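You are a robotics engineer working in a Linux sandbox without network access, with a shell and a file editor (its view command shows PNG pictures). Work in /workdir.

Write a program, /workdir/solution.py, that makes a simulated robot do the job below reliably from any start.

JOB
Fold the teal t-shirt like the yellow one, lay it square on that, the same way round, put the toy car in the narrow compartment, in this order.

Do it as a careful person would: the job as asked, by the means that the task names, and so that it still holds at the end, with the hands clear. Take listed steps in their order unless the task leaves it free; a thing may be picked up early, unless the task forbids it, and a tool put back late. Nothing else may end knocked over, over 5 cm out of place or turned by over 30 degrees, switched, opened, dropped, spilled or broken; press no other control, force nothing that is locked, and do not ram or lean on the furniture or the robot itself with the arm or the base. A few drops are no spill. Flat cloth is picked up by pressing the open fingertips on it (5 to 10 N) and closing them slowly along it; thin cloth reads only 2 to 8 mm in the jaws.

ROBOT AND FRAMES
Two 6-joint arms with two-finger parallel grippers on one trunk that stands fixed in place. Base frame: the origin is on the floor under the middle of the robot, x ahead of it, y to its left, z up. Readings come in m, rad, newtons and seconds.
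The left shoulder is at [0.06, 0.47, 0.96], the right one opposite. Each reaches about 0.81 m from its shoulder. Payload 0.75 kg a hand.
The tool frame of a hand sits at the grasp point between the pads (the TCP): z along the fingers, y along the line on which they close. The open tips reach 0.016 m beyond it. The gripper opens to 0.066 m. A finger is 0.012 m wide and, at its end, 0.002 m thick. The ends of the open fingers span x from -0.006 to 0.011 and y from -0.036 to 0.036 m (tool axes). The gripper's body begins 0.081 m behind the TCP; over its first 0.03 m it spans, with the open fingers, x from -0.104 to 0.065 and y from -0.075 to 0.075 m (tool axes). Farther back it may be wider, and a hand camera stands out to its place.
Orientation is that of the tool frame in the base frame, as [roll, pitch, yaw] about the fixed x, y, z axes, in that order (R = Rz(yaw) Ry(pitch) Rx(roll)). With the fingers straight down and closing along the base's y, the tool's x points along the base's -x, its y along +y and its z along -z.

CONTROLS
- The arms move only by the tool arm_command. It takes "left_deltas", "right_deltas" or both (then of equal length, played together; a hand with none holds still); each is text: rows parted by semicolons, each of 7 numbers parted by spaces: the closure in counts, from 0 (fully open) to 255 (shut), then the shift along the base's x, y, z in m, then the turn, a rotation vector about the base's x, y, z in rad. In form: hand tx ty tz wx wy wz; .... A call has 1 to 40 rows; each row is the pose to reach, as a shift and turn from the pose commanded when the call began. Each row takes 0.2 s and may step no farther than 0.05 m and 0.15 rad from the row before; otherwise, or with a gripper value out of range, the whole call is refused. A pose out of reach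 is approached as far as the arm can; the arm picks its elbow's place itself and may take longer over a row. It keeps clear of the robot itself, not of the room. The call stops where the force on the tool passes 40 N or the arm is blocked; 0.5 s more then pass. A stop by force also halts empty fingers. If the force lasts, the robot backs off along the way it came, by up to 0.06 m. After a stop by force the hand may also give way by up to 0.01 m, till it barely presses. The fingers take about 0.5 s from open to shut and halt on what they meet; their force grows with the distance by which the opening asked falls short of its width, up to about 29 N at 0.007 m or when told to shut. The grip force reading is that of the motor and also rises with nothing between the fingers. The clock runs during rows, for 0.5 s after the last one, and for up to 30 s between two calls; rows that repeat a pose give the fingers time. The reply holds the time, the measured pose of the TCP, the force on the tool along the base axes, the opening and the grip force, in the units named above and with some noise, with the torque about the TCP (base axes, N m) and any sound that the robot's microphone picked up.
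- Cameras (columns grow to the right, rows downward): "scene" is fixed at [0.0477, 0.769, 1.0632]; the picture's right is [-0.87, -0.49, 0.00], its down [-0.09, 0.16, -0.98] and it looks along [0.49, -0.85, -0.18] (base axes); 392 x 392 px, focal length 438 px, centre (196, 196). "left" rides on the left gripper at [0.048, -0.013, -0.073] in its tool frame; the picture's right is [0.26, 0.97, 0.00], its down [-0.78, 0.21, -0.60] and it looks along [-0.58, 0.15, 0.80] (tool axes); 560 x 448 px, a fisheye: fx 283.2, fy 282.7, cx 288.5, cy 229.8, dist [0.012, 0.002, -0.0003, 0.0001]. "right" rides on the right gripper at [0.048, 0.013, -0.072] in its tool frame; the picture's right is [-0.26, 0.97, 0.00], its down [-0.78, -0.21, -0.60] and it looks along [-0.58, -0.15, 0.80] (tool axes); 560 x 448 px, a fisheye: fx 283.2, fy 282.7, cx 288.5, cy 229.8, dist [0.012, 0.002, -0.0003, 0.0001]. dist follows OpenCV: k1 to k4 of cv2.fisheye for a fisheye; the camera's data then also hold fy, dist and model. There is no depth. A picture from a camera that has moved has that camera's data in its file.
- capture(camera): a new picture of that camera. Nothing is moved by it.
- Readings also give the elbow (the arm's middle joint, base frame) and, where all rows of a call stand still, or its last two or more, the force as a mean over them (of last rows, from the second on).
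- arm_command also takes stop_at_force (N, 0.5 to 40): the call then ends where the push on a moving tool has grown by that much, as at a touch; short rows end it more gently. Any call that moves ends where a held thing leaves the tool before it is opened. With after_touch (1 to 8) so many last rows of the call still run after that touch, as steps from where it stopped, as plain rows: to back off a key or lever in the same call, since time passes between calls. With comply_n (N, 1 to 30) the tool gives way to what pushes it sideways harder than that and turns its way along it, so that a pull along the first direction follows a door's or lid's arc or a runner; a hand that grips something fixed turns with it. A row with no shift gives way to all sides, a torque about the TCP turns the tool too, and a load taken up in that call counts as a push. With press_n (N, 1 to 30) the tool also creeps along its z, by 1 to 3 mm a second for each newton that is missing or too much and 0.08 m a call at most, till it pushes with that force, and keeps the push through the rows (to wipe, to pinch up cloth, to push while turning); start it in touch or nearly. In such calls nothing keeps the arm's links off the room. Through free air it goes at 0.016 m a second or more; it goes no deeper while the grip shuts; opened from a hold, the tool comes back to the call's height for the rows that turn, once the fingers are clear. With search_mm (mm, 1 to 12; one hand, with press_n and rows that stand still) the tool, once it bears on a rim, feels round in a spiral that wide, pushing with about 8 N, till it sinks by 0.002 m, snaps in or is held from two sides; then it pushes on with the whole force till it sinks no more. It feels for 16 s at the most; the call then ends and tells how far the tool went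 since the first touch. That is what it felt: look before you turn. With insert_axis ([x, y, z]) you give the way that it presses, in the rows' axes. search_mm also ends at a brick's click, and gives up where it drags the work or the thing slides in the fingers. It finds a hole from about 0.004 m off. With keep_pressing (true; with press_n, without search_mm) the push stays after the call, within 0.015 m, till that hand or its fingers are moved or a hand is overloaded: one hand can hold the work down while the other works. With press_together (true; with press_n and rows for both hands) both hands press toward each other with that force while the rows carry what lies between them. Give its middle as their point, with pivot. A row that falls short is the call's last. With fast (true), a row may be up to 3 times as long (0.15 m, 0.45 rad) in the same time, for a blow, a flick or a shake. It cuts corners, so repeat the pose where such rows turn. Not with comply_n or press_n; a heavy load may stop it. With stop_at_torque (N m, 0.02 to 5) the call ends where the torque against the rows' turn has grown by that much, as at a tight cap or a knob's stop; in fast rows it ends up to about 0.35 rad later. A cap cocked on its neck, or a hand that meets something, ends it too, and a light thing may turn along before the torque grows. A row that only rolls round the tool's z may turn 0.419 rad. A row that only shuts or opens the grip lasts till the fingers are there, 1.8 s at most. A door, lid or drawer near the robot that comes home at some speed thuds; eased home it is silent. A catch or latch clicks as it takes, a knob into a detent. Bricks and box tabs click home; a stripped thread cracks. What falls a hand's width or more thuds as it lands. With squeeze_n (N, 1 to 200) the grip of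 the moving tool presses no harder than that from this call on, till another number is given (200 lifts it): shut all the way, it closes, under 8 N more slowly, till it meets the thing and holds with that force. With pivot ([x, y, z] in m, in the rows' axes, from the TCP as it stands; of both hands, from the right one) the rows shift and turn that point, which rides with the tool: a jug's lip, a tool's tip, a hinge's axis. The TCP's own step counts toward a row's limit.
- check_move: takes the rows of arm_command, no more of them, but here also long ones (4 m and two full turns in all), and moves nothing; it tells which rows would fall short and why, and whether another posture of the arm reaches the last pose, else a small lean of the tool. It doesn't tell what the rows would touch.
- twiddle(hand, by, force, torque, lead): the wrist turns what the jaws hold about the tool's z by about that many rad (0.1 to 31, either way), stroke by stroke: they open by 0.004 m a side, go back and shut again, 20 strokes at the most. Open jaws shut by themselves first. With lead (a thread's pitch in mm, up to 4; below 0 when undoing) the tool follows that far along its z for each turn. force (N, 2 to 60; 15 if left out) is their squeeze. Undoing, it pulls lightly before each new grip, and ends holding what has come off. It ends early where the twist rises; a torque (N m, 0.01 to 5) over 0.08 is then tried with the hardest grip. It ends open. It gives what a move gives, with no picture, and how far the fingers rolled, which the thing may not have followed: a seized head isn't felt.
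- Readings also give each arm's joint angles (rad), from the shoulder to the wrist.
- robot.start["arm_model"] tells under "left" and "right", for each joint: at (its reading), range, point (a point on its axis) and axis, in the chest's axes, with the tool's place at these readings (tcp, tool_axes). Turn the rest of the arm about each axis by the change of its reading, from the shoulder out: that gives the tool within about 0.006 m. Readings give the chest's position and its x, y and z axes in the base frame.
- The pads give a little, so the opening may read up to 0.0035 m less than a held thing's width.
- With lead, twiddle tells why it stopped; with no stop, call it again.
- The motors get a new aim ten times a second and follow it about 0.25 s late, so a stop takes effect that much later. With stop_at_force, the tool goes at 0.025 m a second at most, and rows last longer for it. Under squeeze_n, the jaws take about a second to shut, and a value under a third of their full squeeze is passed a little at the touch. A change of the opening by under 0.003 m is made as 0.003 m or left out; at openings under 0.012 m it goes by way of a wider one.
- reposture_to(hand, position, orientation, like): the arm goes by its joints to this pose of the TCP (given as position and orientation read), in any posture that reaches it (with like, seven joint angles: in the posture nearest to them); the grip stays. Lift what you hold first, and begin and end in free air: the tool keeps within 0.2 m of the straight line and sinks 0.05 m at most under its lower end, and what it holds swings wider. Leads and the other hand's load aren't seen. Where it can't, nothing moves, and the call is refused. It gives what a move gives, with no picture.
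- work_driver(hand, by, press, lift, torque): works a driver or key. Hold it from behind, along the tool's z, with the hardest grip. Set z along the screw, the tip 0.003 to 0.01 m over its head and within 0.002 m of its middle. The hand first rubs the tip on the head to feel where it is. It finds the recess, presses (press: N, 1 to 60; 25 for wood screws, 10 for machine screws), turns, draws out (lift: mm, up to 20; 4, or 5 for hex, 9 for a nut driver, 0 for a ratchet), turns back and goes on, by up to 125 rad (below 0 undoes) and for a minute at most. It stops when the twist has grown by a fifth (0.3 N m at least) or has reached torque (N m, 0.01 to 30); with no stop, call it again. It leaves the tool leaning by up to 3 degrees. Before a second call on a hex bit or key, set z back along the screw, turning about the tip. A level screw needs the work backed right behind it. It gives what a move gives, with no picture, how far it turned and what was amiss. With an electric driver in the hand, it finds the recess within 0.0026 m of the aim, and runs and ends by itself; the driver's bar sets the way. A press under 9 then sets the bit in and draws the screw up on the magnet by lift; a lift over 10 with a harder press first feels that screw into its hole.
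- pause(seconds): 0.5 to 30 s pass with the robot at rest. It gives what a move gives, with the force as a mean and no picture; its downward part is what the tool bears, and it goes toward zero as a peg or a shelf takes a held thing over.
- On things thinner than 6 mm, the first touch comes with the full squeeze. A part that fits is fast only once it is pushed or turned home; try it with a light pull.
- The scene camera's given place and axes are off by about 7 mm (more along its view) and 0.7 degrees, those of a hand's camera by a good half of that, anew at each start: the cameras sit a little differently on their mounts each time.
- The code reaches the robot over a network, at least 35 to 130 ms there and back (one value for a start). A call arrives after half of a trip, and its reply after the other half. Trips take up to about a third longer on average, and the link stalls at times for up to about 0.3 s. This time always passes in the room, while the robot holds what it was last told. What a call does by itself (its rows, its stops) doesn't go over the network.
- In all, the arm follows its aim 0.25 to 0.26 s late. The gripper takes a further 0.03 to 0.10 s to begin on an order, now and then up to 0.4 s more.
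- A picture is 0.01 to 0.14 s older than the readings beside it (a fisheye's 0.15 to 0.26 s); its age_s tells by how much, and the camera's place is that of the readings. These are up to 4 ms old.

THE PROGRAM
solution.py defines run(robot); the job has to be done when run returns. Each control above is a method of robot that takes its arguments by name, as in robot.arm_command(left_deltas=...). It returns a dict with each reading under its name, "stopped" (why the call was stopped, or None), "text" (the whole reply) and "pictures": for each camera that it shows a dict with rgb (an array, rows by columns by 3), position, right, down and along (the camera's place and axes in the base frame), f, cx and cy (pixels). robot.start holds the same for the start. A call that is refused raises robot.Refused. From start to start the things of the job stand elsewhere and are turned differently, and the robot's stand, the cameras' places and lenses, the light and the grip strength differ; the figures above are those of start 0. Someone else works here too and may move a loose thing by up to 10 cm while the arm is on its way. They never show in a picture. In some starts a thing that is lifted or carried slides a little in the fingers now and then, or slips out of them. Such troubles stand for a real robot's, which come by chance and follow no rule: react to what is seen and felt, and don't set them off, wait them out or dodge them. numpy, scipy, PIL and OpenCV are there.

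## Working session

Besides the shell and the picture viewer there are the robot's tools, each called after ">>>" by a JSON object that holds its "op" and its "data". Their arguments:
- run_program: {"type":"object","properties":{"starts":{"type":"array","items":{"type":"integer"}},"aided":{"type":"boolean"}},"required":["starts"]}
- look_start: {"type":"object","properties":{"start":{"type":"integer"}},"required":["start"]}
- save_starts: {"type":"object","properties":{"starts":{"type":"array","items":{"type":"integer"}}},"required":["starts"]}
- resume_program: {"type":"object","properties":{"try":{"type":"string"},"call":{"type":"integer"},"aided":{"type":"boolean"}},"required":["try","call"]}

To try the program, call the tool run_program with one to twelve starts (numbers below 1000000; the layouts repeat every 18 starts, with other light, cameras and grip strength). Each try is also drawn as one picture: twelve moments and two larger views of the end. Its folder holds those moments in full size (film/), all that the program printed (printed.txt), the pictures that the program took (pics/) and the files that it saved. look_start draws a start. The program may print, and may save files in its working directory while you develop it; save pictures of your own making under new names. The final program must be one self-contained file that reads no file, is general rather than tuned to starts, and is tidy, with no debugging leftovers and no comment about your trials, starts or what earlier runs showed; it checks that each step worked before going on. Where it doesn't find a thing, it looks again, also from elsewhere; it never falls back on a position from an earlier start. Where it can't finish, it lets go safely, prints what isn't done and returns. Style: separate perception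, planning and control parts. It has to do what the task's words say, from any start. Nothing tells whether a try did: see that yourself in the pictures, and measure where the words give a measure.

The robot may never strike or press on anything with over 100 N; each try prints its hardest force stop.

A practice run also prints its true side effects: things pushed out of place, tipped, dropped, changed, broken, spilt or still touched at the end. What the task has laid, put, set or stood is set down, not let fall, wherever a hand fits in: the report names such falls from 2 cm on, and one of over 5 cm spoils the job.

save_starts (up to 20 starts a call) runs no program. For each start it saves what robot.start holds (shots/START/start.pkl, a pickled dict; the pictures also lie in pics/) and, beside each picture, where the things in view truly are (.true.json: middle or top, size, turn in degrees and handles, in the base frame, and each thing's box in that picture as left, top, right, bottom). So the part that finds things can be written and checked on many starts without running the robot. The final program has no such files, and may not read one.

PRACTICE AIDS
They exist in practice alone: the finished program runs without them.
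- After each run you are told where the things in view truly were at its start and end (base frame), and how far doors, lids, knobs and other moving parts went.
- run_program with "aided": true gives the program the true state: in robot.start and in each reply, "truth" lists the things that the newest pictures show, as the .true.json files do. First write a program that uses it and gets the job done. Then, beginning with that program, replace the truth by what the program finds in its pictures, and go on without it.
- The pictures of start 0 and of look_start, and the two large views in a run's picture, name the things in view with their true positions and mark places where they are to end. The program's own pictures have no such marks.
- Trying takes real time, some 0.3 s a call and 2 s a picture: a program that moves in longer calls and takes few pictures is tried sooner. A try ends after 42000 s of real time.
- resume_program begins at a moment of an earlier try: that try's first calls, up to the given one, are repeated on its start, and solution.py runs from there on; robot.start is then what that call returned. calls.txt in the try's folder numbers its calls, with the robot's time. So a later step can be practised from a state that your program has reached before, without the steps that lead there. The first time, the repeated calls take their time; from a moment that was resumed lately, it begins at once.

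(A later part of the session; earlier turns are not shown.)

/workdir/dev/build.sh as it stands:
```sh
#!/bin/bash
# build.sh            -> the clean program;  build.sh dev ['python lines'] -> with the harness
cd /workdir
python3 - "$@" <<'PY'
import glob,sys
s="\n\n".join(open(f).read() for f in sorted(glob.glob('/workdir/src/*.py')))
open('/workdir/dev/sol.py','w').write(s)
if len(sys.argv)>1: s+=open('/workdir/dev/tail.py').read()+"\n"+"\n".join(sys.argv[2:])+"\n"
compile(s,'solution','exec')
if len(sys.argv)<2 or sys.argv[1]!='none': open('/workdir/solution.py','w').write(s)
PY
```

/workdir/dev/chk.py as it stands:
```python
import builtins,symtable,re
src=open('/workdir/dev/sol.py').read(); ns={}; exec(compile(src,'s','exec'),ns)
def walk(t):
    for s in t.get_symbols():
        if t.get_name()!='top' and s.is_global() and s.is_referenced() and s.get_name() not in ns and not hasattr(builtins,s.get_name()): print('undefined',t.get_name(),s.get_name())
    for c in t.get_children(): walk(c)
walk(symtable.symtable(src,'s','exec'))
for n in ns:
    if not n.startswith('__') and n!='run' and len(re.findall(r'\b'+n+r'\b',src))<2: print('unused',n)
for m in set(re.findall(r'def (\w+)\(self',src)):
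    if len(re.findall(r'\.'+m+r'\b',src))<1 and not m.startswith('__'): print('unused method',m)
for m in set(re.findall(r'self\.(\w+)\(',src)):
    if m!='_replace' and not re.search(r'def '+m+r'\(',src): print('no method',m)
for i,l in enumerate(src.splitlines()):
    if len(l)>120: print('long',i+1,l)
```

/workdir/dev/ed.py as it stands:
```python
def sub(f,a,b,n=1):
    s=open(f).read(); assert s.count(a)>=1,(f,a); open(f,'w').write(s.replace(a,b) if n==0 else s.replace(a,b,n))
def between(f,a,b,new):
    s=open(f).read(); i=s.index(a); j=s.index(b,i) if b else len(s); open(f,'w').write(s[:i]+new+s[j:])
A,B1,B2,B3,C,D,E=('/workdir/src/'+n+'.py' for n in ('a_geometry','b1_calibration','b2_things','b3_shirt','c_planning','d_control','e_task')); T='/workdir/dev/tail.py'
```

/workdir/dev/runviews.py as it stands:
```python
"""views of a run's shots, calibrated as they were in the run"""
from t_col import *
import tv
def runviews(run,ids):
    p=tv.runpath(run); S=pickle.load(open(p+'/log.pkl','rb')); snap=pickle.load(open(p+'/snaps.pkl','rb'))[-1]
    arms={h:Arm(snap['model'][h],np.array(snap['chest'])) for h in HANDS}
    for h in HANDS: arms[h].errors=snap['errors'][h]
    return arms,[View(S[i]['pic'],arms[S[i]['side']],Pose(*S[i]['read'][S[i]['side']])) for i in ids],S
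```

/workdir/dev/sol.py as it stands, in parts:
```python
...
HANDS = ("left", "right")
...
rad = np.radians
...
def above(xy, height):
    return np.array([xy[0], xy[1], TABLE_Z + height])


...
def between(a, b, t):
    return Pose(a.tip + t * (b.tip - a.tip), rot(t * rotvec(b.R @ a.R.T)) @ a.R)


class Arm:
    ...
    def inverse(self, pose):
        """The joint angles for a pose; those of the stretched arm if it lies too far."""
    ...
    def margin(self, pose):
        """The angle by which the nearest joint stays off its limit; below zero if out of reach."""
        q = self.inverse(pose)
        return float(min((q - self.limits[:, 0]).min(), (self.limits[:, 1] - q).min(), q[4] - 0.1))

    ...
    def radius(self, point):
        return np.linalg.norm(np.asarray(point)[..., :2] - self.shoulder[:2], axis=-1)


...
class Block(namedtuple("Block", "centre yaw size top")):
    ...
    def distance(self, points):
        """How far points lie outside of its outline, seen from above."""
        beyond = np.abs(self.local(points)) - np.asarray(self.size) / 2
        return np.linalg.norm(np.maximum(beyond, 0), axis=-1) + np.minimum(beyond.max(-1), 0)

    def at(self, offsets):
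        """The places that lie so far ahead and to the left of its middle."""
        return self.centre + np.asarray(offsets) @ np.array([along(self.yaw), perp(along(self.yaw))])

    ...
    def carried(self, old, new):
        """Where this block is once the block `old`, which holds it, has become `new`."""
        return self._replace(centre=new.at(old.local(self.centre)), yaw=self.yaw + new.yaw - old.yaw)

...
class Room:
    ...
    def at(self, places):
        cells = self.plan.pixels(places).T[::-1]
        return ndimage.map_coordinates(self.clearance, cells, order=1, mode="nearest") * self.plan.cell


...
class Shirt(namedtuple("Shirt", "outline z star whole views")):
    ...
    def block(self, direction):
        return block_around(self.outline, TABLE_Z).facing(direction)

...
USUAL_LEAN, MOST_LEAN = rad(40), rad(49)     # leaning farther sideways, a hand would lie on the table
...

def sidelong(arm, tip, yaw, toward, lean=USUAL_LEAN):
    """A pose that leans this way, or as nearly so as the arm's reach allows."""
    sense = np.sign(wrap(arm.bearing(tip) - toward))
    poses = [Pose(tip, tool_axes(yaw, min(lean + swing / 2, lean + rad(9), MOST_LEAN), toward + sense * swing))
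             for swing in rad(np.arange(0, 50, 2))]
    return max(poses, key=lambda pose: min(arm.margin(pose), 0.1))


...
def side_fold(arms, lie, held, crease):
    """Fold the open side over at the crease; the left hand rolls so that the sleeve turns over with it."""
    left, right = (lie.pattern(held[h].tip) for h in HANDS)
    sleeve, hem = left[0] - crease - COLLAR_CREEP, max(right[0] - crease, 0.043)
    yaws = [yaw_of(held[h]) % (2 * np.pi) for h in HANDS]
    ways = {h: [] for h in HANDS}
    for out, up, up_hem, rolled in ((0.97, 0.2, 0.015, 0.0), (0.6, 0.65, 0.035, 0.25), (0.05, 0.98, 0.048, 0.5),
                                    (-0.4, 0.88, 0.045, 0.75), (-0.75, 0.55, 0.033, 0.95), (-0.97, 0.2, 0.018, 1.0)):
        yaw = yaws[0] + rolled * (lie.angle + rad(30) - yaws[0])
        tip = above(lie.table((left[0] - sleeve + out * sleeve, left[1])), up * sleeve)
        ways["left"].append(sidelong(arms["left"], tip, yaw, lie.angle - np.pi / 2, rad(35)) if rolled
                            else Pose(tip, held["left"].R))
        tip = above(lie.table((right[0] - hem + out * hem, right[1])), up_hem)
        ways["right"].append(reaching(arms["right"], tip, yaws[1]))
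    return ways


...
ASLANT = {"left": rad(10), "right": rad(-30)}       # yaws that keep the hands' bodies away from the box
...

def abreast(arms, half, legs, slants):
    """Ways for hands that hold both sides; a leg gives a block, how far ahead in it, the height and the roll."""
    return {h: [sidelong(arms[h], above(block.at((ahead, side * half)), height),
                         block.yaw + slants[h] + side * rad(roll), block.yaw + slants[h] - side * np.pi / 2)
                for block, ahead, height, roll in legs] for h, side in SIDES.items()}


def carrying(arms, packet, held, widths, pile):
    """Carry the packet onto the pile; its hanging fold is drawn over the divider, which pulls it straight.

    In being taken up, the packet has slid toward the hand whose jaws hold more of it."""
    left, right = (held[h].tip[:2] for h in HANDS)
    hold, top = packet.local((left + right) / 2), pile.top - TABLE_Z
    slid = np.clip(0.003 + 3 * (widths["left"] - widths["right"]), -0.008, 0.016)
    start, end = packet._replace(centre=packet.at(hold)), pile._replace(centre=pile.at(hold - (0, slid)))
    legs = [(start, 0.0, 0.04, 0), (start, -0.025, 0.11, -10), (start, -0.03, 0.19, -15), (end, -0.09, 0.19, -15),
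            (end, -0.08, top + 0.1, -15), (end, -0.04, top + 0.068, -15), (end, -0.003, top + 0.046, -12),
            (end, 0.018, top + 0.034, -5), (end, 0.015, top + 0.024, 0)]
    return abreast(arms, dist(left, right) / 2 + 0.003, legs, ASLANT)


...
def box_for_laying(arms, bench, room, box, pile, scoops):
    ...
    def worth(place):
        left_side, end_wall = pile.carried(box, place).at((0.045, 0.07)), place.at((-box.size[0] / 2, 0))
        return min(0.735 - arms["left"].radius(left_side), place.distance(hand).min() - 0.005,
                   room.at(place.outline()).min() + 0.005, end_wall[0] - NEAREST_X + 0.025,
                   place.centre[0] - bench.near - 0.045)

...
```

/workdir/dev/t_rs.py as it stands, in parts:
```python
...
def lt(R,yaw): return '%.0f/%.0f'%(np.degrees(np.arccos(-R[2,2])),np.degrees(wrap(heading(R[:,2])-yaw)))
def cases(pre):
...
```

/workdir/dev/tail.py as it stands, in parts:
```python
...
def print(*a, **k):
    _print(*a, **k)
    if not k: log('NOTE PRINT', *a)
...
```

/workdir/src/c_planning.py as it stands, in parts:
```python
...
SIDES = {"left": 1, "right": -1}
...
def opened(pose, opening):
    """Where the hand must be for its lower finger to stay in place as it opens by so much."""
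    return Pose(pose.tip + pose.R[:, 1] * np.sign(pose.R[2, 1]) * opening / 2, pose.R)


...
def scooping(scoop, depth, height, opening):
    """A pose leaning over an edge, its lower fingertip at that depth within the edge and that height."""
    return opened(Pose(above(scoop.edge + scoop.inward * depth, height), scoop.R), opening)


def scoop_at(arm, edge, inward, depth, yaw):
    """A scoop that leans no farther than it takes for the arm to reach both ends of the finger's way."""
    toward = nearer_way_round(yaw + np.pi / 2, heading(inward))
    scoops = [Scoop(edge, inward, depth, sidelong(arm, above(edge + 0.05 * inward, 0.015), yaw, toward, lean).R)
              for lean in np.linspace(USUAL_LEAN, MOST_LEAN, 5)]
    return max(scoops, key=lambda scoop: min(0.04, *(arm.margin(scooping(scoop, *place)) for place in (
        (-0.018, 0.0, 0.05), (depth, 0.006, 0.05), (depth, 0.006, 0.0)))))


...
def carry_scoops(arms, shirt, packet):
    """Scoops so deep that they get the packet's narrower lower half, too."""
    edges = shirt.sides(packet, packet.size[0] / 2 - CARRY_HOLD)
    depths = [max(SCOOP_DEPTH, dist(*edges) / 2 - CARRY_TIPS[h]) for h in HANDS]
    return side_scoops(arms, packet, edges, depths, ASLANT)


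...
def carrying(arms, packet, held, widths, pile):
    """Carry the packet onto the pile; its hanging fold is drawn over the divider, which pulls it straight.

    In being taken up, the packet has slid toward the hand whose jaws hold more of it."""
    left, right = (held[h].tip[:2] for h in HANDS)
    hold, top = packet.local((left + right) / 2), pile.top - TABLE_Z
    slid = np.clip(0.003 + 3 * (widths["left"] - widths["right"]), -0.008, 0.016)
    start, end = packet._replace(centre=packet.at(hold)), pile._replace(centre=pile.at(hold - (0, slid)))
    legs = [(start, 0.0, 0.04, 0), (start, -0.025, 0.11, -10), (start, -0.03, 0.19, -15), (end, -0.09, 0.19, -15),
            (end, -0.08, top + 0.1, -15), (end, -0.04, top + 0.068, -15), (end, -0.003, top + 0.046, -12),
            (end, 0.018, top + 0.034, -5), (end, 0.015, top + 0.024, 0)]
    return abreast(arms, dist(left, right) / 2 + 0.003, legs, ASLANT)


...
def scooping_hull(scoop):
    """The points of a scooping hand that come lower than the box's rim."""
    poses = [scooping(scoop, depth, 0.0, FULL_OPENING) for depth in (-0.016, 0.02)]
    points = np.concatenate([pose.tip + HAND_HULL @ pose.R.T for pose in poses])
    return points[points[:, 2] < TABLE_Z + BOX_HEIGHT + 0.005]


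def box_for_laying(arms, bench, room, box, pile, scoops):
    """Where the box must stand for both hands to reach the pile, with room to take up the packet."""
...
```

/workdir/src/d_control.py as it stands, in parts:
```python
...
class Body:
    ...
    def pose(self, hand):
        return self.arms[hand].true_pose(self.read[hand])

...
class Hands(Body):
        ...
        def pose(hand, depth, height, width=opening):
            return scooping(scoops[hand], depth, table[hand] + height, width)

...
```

```bash
cd /workdir/dev; python3 - <<'EOF'
from ed import *
sub(C,'key=lambda scoop: min(0.04, *(','key=lambda scoop: min(0.05, *(')
sub(C,'slid = np.clip(0.003 + 3 * (widths["left"] - widths["right"]), -0.008, 0.016)','slid = np.clip(0.002 + 3 * (widths["left"] - widths["right"]), -0.008, 0.012)')
EOF
python3 t_rs.py 061_,062_,071_ | cut -c1-15,55-; ./build.sh dev "
OPTS['stop']=lambda name,hist: name=='put_box_back' or (name=='spread' and 'lay_on_pile' in hist) or time.time()-_T0>(3000 if name=='spread' else 4500)
"; python3 chk.py
```

```text
061 111 0.236 fcarry [0.495 0.024] d54 40/60 0.51 0.23 0.04 0.13 40/-80 box [ 0.4  -0.24] 20 was [ 0.395 -0.245] clear 12 way R 0.20 L 0.08 wd 0.03
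061 112 0.338 fcarry [0.496 0.034] d51 42/60 0.45 0.18 0.03 0.11 40/-80 box [ 0.405 -0.23 ] 20 was [ 0.4   -0.235] clear 16 way R 0.17 L 0.11 wd 0.06
061 113 0.235 fcarry [0.508 0.026] d58 47/60 0.38 0.16 0.06 0.11 40/-80 box [ 0.39 -0.25] 20 was [ 0.395 -0.235] clear 9 way R 0.14 L 0.05 wd -0.01
061 114 0.236 fcarry [0.505 0.026] d50 42/60 0.48 0.24 0.05 0.12 40/-80 box [ 0.39 -0.25] 20 was [ 0.4  -0.24] clear 8 way R 0.18 L 0.04 wd -0.02
061 115 0.282 fcarry [0.494 0.046] d33 42/56 0.47 0.21 0.08 0.15 40/-80 box [ 0.4  -0.23] 20 was [ 0.4  -0.23] clear 22 way R 0.20 L 0.10 wd 0.05
061 116 0.336 fcarry [0.508 0.035] d53 47/60 0.39 0.17 0.04 0.10 40/-80 box [ 0.4  -0.23] 15 was [ 0.395 -0.24 ] clear 10 way R 0.13 L 0.10 wd 0.07
061 117 0.287 fcarry [0.51 0.03] d57 47/60 0.39 0.17 0.04 0.10 40/-80 box [ 0.395 -0.235] 15 was [ 0.395 -0.235] clear 10 way R 0.13 L 0.10 wd 0.07
061 118 0.334 fcarry [0.517 0.04 ] d50 49/56 0.39 0.19 0.04 0.09 40/-80 box [ 0.395 -0.235] 15 was [ 0.4  -0.23] clear 11 way R 0.11 L 0.10 wd 0.07
061 119 0.380 f carry [0.512 0.049] d45 49/42 0.30 0.06 0.02 0.08 40/-80 box [ 0.44  -0.205] 20 was [ 0.44  -0.205] clear 18 way R 0.11 L 0.10 wd 0.05
061 120 0.231 fcarry [0.504 0.03 ] d53 44/60 0.45 0.21 0.05 0.12 40/-80 box [ 0.395 -0.235] 15 was [ 0.4  -0.24] clear 10 way R 0.16 L 0.10 wd 0.06
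061 121 0.332 fcarry [0.501 0.034] d54 44/60 0.43 0.19 0.04 0.11 40/-80 box [ 0.395 -0.24 ] 20 was [ 0.395 -0.24 ] clear 15 way R 0.15 L 0.09 wd 0.05
061 122 0.234 fcarry [0.48  0.041] d47 40/60 0.50 0.22 0.05 0.13 40/-80 box [ 0.4   -0.225] 20 was [ 0.405 -0.225] clear 25 way R 0.21 L 0.10 wd 0.04
062 123 0.236 fcarry [0.493 0.036] d48 42/60 0.46 0.19 0.05 0.13 40/-80 box [ 0.4   -0.235] 20 was [ 0.405 -0.23 ] clear 17 way R 0.19 L 0.10 wd 0.06
062 124 0.234 fcarry [0.499 0.032] d47 42/60 0.49 0.23 0.06 0.13 40/-80 box [ 0.4  -0.23] 15 was [ 0.4  -0.22] clear 15 way R 0.19 L 0.10 wd 0.05
062 125 0.280 fcarry [0.521 0.038] d52 49/54 0.35 0.14 0.03 0.08 40/-80 box [ 0.395 -0.235] 15 was [ 0.395 -0.24 ] clear 11 way R 0.10 L 0.10 wd 0.06
062 126 0.333 fcarry [0.502 0.04 ] d49 47/60 0.38 0.15 0.06 0.11 40/-80 box [ 0.395 -0.24 ] 20 was [ 0.4   -0.235] clear 16 way R 0.15 L 0.11 wd 0.06
062 127 0.334 fcarry [0.498 0.034] d54 44/60 0.41 0.15 0.05 0.12 40/-80 box [ 0.395 -0.24 ] 20 was [ 0.405 -0.225] clear 16 way R 0.16 L 0.10 wd 0.06
062 128 0.284 fcarry [0.502 0.037] d48 44/60 0.44 0.19 0.05 0.11 40/-80 box [ 0.395 -0.24 ] 20 was [ 0.4   -0.235] clear 13 way R 0.16 L 0.10 wd 0.05
062 129 0.235 fcarry [0.496 0.064] d46 49/46 0.30 0.04 0.01 0.07 40/-80 box [ 0.415 -0.21 ] 20 was [ 0.42 -0.2 ] clear 29 way R 0.11 L 0.14 wd 0.09
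062 130 0.335 fcarry [0.497 0.04 ] d55 47/60 0.39 0.17 0.06 0.11 40/-80 box [ 0.4  -0.23] 15 was [ 0.395 -0.24 ] clear 13 way R 0.14 L 0.10 wd 0.06
062 131 0.237 fcarry [0.505 0.033] d47 42/60 0.46 0.23 0.04 0.11 40/-80 box [ 0.395 -0.235] 15 was [ 0.4  -0.23] clear 13 way R 0.17 L 0.10 wd 0.06
062 132 0.231 fcarry [0.516 0.036] d49 49/60 0.41 0.22 0.05 0.10 40/-80 box [ 0.395 -0.235] 15 was [ 0.395 -0.24 ] clear 7 way R 0.11 L 0.10 wd 0.06
062 133 0.281 fcarry [0.508 0.063] d42 49/48 0.32 0.05 0.01 0.07 40/-80 box [ 0.405 -0.22 ] 20 was [ 0.404 -0.233] clear 24 way R 0.11 L 0.12 wd 0.06
062 134 0.336 fcarry [0.499 0.026] d57 42/60 0.48 0.22 0.04 0.12 40/-80 box [ 0.395 -0.235] 15 was [ 0.395 -0.235] clear 12 way R 0.18 L 0.11 wd 0.06
071 136 0.335 fcarry [0.496 0.034] d50 42/60 0.49 0.23 0.05 0.12 40/-80 box [ 0.4  -0.23] 15 was [ 0.4  -0.23] clear 14 way R 0.18 L 0.11 wd 0.07
071 139 0.331 fcarry [ 0.498 -0.333] d72 40/60 0.88 0.57 0.54 0.55 49/-72 box [ 0.425 -0.18 ] 20 was [ 0.402 -0.239] clear 92 way R 0.58 L -0.01 wd 0.19
071 141 0.238 fcarry [0.496 0.033] d50 42/60 0.48 0.21 0.05 0.13 40/-80 box [ 0.395 -0.24 ] 20 was [ 0.4   -0.235] clear 15 way R 0.19 L 0.10 wd 0.06
071 142 0.234 fcarry [0.513 0.037] d46 44/52 0.46 0.20 0.04 0.11 40/-80 box [ 0.4  -0.22] 10 was [ 0.4  -0.22] clear 15 way R 0.13 L 0.11 wd 0.07
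071 143 0.287 fcarry [0.504 0.032] d49 42/60 0.48 0.24 0.03 0.11 40/-80 box [ 0.4  -0.23] 15 was [ 0.395 -0.24 ] clear 11 way R 0.17 L 0.11 wd 0.06
071 145 0.333 fcarry [0.494 0.03 ] d52 42/60 0.46 0.20 0.06 0.13 40/-80 box [ 0.4  -0.23] 15 was [ 0.405 -0.235] clear 15 way R 0.19 L 0.11 wd 0.07
071 146 0.284 fcarry [0.497 0.024] d55 40/60 0.49 0.26 0.03 0.12 40/-80 box [ 0.395 -0.235] 15 was [ 0.39 -0.25] clear 11 way R 0.20 L 0.10 wd 0.07
```

```bash
cd /workdir/dev; cat > t_rs2.py <<'EOF'
from t_rs import *
for run,arms,J,sh,strip in cases(sys.argv[1]):
    p=sh.block(0.0); sc=carry_scoops(arms,sh,p); box,pile,room,bench=J['box'],J['pile'],J['room'],J['bench']
    place=box_for_laying(arms,bench,room,J['home'],pile.carried(box,J['home']),sc); hand=scooping_hull(sc['right'])
    held={h:scooping(sc[h],sc[h].depth,0.007,0) for h in HANDS}; P=pile.carried(box,place)
    W=carrying(arms,p,held,{'left':0.007,'right':0.007},P)
    wd=opened(W['left'][-1],0.023)
    print(run,'r %.3f r2 %.3f tip %.3f'%(arms['left'].radius(P.at((0.045,0.07))),arms['left'].radius(P.at((0.035,0.056))),arms['left'].radius(W['left'][-1].tip)),'m %.2f %.2f'%(arms['left'].margin(W['left'][-1]),arms['left'].margin(wd)),lt(wd.R,0),arms['left'].inverse(wd).round(2),round(np.degrees(P.yaw)),'clear %.0f'%(1000*place.distance(hand).min()))
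print(arms['left'].limits.T)
EOF
python3 t_rs2.py 061_,062_,071_
```

```text
061_start111 r 0.729 r2 0.740 tip 0.740 m 0.08 0.03 47/-46 [ 1.09  1.19  0.57 -0.37  0.62  1.83] 20 clear 12
061_start112 r 0.722 r2 0.734 tip 0.733 m 0.11 0.06 43/-54 [ 1.04  1.16  0.58 -0.1   0.65  1.61] 20 clear 16
061_start113 r 0.733 r2 0.745 tip 0.745 m 0.05 -0.01 48/-45 [ 1.12  1.23  0.48 -0.42  0.66  1.86] 19 clear 9
061_start114 r 0.733 r2 0.745 tip 0.746 m 0.04 -0.02 48/-45 [ 1.12  1.24  0.47 -0.41  0.66  1.85] 19 clear 8
061_start115 r 0.720 r2 0.732 tip 0.732 m 0.10 0.05 42/-56 [ 1.04  1.17  0.56 -0.06  0.68  1.59] 20 clear 22
061_start116 r 0.729 r2 0.739 tip 0.738 m 0.11 0.07 46/-54 [ 1.04  1.16  0.63 -0.14  0.56  1.55] 14 clear 10
061_start117 r 0.729 r2 0.739 tip 0.739 m 0.11 0.07 47/-51 [ 1.06  1.16  0.64 -0.24  0.55  1.65] 15 clear 10
061_start118 r 0.729 r2 0.740 tip 0.741 m 0.10 0.07 48/-50 [ 1.07  1.15  0.64 -0.3   0.53  1.69] 14 clear 11
061_start119 r 0.724 r2 0.735 tip 0.732 m 0.10 0.05 42/-57 [0.96 1.17 0.56 0.04 0.68 1.44] 19 clear 18
061_start120 r 0.729 r2 0.740 tip 0.740 m 0.10 0.06 47/-51 [ 1.07  1.16  0.63 -0.23  0.56  1.64] 15 clear 10
061_start121 r 0.726 r2 0.738 tip 0.738 m 0.09 0.05 47/-46 [ 1.11  1.17  0.6  -0.38  0.61  1.85] 20 clear 15
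061_start122 r 0.718 r2 0.729 tip 0.727 m 0.10 0.04 40/-61 [1.02 1.18 0.53 0.04 0.74 1.51] 19 clear 25
062_start123 r 0.724 r2 0.736 tip 0.736 m 0.10 0.06 45/-50 [ 1.07  1.16  0.6  -0.25  0.62  1.74] 20 clear 17
062_start124 r 0.726 r2 0.737 tip 0.736 m 0.10 0.05 44/-57 [ 1.04  1.17  0.58 -0.05  0.63  1.5 ] 15 clear 15
062_start125 r 0.729 r2 0.740 tip 0.737 m 0.10 0.06 45/-55 [ 1.04  1.16  0.6  -0.09  0.59  1.53] 15 clear 11
062_start126 r 0.724 r2 0.736 tip 0.734 m 0.11 0.06 44/-52 [ 1.08  1.16  0.59 -0.2   0.63  1.71] 20 clear 16
062_start127 r 0.724 r2 0.736 tip 0.736 m 0.10 0.06 47/-73 [0.98 1.16 0.62 0.4  0.6  1.27] 21 clear 16
062_start128 r 0.726 r2 0.738 tip 0.737 m 0.10 0.05 47/-46 [ 1.1   1.17  0.61 -0.39  0.6   1.86] 20 clear 13
062_start129 r 0.712 r2 0.723 tip 0.722 m 0.14 0.09 40/-60 [0.98 1.14 0.62 0.07 0.69 1.46] 20 clear 29
062_start130 r 0.726 r2 0.737 tip 0.736 m 0.10 0.06 44/-57 [ 1.04  1.17  0.59 -0.05  0.62  1.5 ] 15 clear 13
062_start131 r 0.729 r2 0.740 tip 0.740 m 0.10 0.06 47/-51 [ 1.07  1.16  0.62 -0.24  0.56  1.65] 15 clear 13
062_start132 r 0.731 r2 0.741 tip 0.736 m 0.10 0.06 44/-58 [ 1.04  1.17  0.59 -0.03  0.62  1.47] 14 clear 7
062_start133 r 0.715 r2 0.726 tip 0.725 m 0.12 0.06 40/-61 [0.99 1.16 0.56 0.08 0.72 1.45] 19 clear 24
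062_start134 r 0.729 r2 0.739 tip 0.737 m 0.11 0.06 45/-56 [ 1.06  1.16  0.61 -0.11  0.59  1.54] 14 clear 12
071_start136 r 0.728 r2 0.738 tip 0.734 m 0.11 0.07 44/-57 [ 1.03  1.15  0.61 -0.05  0.61  1.5 ] 15 clear 14
071_start139 r 0.691 r2 0.702 tip 0.705 m 0.22 0.19 40/-60 [0.92 1.03 0.82 0.14 0.6  1.36] 20 clear 92
071_start141 r 0.726 r2 0.738 tip 0.736 m 0.10 0.06 46/-48 [ 1.09  1.16  0.62 -0.32  0.6   1.8 ] 20 clear 15
071_start142 r 0.726 r2 0.736 tip 0.735 m 0.11 0.07 44/-62 [1.   1.16 0.61 0.1  0.62 1.29] 10 clear 15
071_start143 r 0.728 r2 0.738 tip 0.737 m 0.11 0.06 45/-55 [ 1.04  1.16  0.61 -0.09  0.59  1.53] 15 clear 11
071_start145 r 0.725 r2 0.736 tip 0.734 m 0.11 0.07 44/-57 [ 1.04  1.15  0.61 -0.06  0.61  1.51] 15 clear 15
071_start146 r 0.729 r2 0.740 tip 0.738 m 0.11 0.07 46/-53 [ 1.06  1.16  0.62 -0.17  0.57  1.6 ] 15 clear 11
[[-3.0543 -1.8151  0.2959 -3.0543 -1.8326 -3.0543]
 [ 3.0543  1.2217  3.1067  3.0543  2.1991  3.0543]]
```

```bash
cd /workdir/dev; python3 - <<'EOF'
from ed import *
sub(C,'toward, lean=USUAL_LEAN):','toward, lean=USUAL_LEAN, most=MOST_LEAN):')
sub(C,'min(lean + swing / 2, lean + rad(9), MOST_LEAN)','min(lean + swing / 2, most)')
sub(C,'lie.angle - np.pi / 2, rad(35)) if rolled','lie.angle - np.pi / 2, rad(35), rad(44)) if rolled')
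sub(C,'def abreast(arms, half, legs, slants):','def abreast(arms, half, legs, slants, most_lean=MOST_LEAN):')
between(C,'    return {h: [sidelong(arms[h], above(block.at((ahead','                for block, ahead, height, roll in legs]','''    return {h: [sidelong(arms[h], above(block.at((ahead, side * half)), height), block.yaw + slants[h] + side * rad(roll),
                         block.yaw + slants[h] - side * np.pi / 2, most=most_lean)
''')
sub(C,'+ 0.003, legs, ASLANT)','+ 0.003, legs, ASLANT, rad(53))')
sub(C,'.at((0.045, 0.07)), place.at','.at((0.035, 0.056)), place.at')
sub(C,'min(0.735 - arms["left"]','min(0.745 - arms["left"]')
EOF
./build.sh none; python3 chk.py; awk 'length>120' sol.py
cat >> t_rs2.py <<'EOF'
EOF
sed -i 's/,.clear %.0f.%(1000\*place.distance(hand).min()))/,"clear %.0f"%(1000*place.distance(hand).min()),"low",[(round(1000*(x[2]-TABLE_Z-BOX_HEIGHT)),round(1000*place.distance(x[:2]))) for x in sorted(W["left"][-1].tip+HAND_HULL@W["left"][-1].R.T,key=lambda x:x[2])[:2]])/' t_rs2.py; python3 t_rs2.py 061_,062_,071_
```

```text
long 1135     return {h: [sidelong(arms[h], above(block.at((ahead, side * half)), height), block.yaw + slants[h] + side * rad(roll),
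    return {h: [sidelong(arms[h], above(block.at((ahead, side * half)), height), block.yaw + slants[h] + side * rad(roll),
061_start111 r 0.728 r2 0.738 tip 0.738 m 0.10 0.06 45/-55 [ 1.04  1.17  0.6  -0.09  0.6   1.53] 15 clear 10 low [(-1, 31), (12, 62)]
061_start112 r 0.722 r2 0.734 tip 0.733 m 0.11 0.06 43/-54 [ 1.04  1.16  0.58 -0.1   0.65  1.61] 20 clear 16 low [(1, 36), (16, 67)]
061_start113 r 0.734 r2 0.743 tip 0.744 m 0.10 0.07 49/-53 [ 1.05  1.15  0.66 -0.21  0.49  1.53] 9 clear 11 low [(-6, 32), (3, 61)]
061_start114 r 0.733 r2 0.742 tip 0.742 m 0.11 0.07 48/-55 [ 1.03  1.15  0.66 -0.11  0.5   1.44] 9 clear 7 low [(-5, 30), (5, 60)]
061_start115 r 0.719 r2 0.730 tip 0.730 m 0.10 0.04 41/-58 [1.02 1.18 0.53 0.   0.71 1.54] 20 clear 19 low [(4, 32), (22, 64)]
061_start116 r 0.729 r2 0.739 tip 0.738 m 0.11 0.07 46/-54 [ 1.04  1.16  0.63 -0.14  0.56  1.55] 14 clear 10 low [(-3, 32), (9, 63)]
061_start117 r 0.731 r2 0.740 tip 0.741 m 0.11 0.07 47/-56 [ 1.02  1.15  0.64 -0.06  0.53  1.41] 10 clear 10 low [(-4, 35), (7, 65)]
061_start118 r 0.731 r2 0.739 tip 0.741 m 0.10 0.07 47/-62 [0.98 1.15 0.64 0.13 0.53 1.15] 4 clear 11 low [(-4, 31), (7, 62)]
061_start119 r 0.723 r2 0.734 tip 0.730 m 0.11 0.06 42/-57 [0.95 1.16 0.58 0.06 0.67 1.42] 19 clear 15 low [(3, 33), (19, 65)]
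061_start120 r 0.729 r2 0.740 tip 0.740 m 0.10 0.06 47/-51 [ 1.07  1.16  0.63 -0.23  0.56  1.64] 15 clear 10 low [(-4, 32), (7, 62)]
061_start121 r 0.727 r2 0.736 tip 0.736 m 0.11 0.07 45/-60 [1.01 1.15 0.63 0.06 0.58 1.31] 10 clear 14 low [(-1, 34), (12, 65)]
061_start122 r 0.716 r2 0.728 tip 0.725 m 0.12 0.06 40/-61 [1.01 1.16 0.56 0.05 0.72 1.49] 19 clear 22 low [(5, 35), (24, 73)]
062_start123 r 0.724 r2 0.734 tip 0.733 m 0.11 0.06 43/-59 [1.02 1.16 0.58 0.01 0.64 1.45] 15 clear 16 low [(1, 32), (17, 63)]
062_start124 r 0.726 r2 0.735 tip 0.734 m 0.11 0.07 44/-62 [1.   1.15 0.61 0.1  0.61 1.29] 10 clear 13 low [(0, 35), (14, 66)]
062_start125 r 0.732 r2 0.739 tip 0.738 m 0.11 0.07 46/-63 [0.97 1.15 0.63 0.18 0.57 1.12] 5 clear 12 low [(-3, 35), (9, 65)]
062_start126 r 0.724 r2 0.734 tip 0.732 m 0.11 0.07 43/-59 [1.01 1.16 0.6  0.02 0.64 1.44] 15 clear 14 low [(1, 37), (16, 68)]
062_start127 r 0.724 r2 0.736 tip 0.736 m 0.10 0.06 47/-73 [0.98 1.16 0.62 0.4  0.6  1.27] 21 clear 16 low [(-4, 35), (7, 75)]
062_start128 r 0.726 r2 0.738 tip 0.737 m 0.10 0.05 47/-46 [ 1.1   1.17  0.61 -0.39  0.6   1.86] 20 clear 13 low [(-4, 31), (7, 61)]
062_start129 r 0.709 r2 0.720 tip 0.719 m 0.15 0.11 40/-60 [0.99 1.12 0.66 0.07 0.67 1.47] 20 clear 28 low [(5, 32), (24, 70)]
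062_start130 r 0.726 r2 0.737 tip 0.736 m 0.10 0.06 44/-57 [ 1.04  1.17  0.59 -0.05  0.62  1.5 ] 15 clear 13 low [(0, 30), (14, 61)]
062_start131 r 0.732 r2 0.739 tip 0.739 m 0.10 0.07 46/-63 [0.99 1.16 0.62 0.16 0.57 1.14] 5 clear 12 low [(-3, 32), (9, 62)]
062_start132 r 0.733 r2 0.742 tip 0.737 m 0.11 0.07 45/-61 [1.   1.16 0.62 0.08 0.59 1.29] 9 clear 9 low [(-1, 37), (12, 68)]
062_start133 r 0.715 r2 0.726 tip 0.725 m 0.12 0.06 40/-61 [0.99 1.16 0.56 0.08 0.72 1.45] 19 clear 24 low [(5, 35), (24, 73)]
062_start134 r 0.729 r2 0.739 tip 0.737 m 0.11 0.06 45/-56 [ 1.06  1.16  0.61 -0.11  0.59  1.54] 14 clear 12 low [(-1, 35), (12, 66)]
071_start136 r 0.727 r2 0.736 tip 0.732 m 0.11 0.06 43/-64 [0.99 1.16 0.58 0.14 0.65 1.26] 10 clear 12 low [(1, 34), (16, 65)]
071_start139 r 0.691 r2 0.702 tip 0.705 m 0.22 0.19 40/-60 [0.92 1.03 0.82 0.14 0.6  1.36] 20 clear 92 low [(5, 36), (24, 74)]
071_start141 r 0.728 r2 0.737 tip 0.734 m 0.11 0.07 44/-62 [1.   1.16 0.61 0.11 0.62 1.27] 10 clear 14 low [(0, 34), (14, 65)]
071_start142 r 0.726 r2 0.736 tip 0.735 m 0.11 0.07 44/-62 [1.   1.16 0.61 0.1  0.62 1.29] 10 clear 15 low [(0, 36), (14, 66)]
071_start143 r 0.728 r2 0.738 tip 0.737 m 0.11 0.06 45/-55 [ 1.04  1.16  0.61 -0.09  0.59  1.53] 15 clear 11 low [(-1, 33), (12, 64)]
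071_start145 r 0.725 r2 0.736 tip 0.734 m 0.11 0.07 44/-57 [ 1.04  1.15  0.61 -0.06  0.61  1.51] 15 clear 15 low [(0, 36), (14, 66)]
071_start146 r 0.729 r2 0.740 tip 0.738 m 0.11 0.07 46/-53 [ 1.06  1.16  0.62 -0.17  0.57  1.6 ] 15 clear 11 low [(-3, 34), (9, 64)]
[[-3.0543 -1.8151  0.2959 -3.0543 -1.8326 -3.0543]
 [ 3.0543  1.2217  3.1067  3.0543  2.1991  3.0543]]
```

```bash
cd /workdir/dev; python3 - <<'EOF'
from ed import *
between(C,'    return {h: [sidelong(arms[h], above(block.at((ahead','def carrying(','''    def pose(hand, block, ahead, height, roll):
        side, yaw = SIDES[hand], block.yaw + slants[hand]
        return sidelong(arms[hand], above(block.at((ahead, side * half)), height), yaw + side * rad(roll),
                        yaw - side * np.pi / 2, most=most_lean)

    return {h: [pose(h, *leg) for leg in legs] for h in HANDS}


''')
EOF
./build.sh dev "
OPTS['stop']=lambda name,hist: name=='put_box_back' or (name=='spread' and 'lay_on_pile' in hist) or time.time()-_T0>(3000 if name=='spread' else 4500)
"; python3 chk.py; python3 t_rs2.py 062_ | cut -c1-80
```

```text
062_start123 r 0.724 r2 0.734 tip 0.733 m 0.11 0.06 43/-59 [1.02 1.16 0.58 0.01 
062_start124 r 0.726 r2 0.735 tip 0.734 m 0.11 0.07 44/-62 [1.   1.15 0.61 0.1  
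062_start125 r 0.732 r2 0.739 tip 0.738 m 0.11 0.07 46/-63 [0.97 1.15 0.63 0.18 
062_start126 r 0.724 r2 0.734 tip 0.732 m 0.11 0.07 43/-59 [1.01 1.16 0.6  0.02 
062_start127 r 0.724 r2 0.736 tip 0.736 m 0.10 0.06 47/-73 [0.98 1.16 0.62 0.4  
062_start128 r 0.726 r2 0.738 tip 0.737 m 0.10 0.05 47/-46 [ 1.1   1.17  0.61 -0
062_start129 r 0.709 r2 0.720 tip 0.719 m 0.15 0.11 40/-60 [0.99 1.12 0.66 0.07 
062_start130 r 0.726 r2 0.737 tip 0.736 m 0.10 0.06 44/-57 [ 1.04  1.17  0.59 -0
062_start131 r 0.732 r2 0.739 tip 0.739 m 0.10 0.07 46/-63 [0.99 1.16 0.62 0.16 
062_start132 r 0.733 r2 0.742 tip 0.737 m 0.11 0.07 45/-61 [1.   1.16 0.62 0.08 
062_start133 r 0.715 r2 0.726 tip 0.725 m 0.12 0.06 40/-61 [0.99 1.16 0.56 0.08 
062_start134 r 0.729 r2 0.739 tip 0.737 m 0.11 0.06 45/-56 [ 1.06  1.16  0.61 -0
[[-3.0543 -1.8151  0.2961 -3.0543 -1.8326 -3.0543]
 [ 3.0543  1.2217  3.1067  3.0543  2.1991  3.0543]]
```

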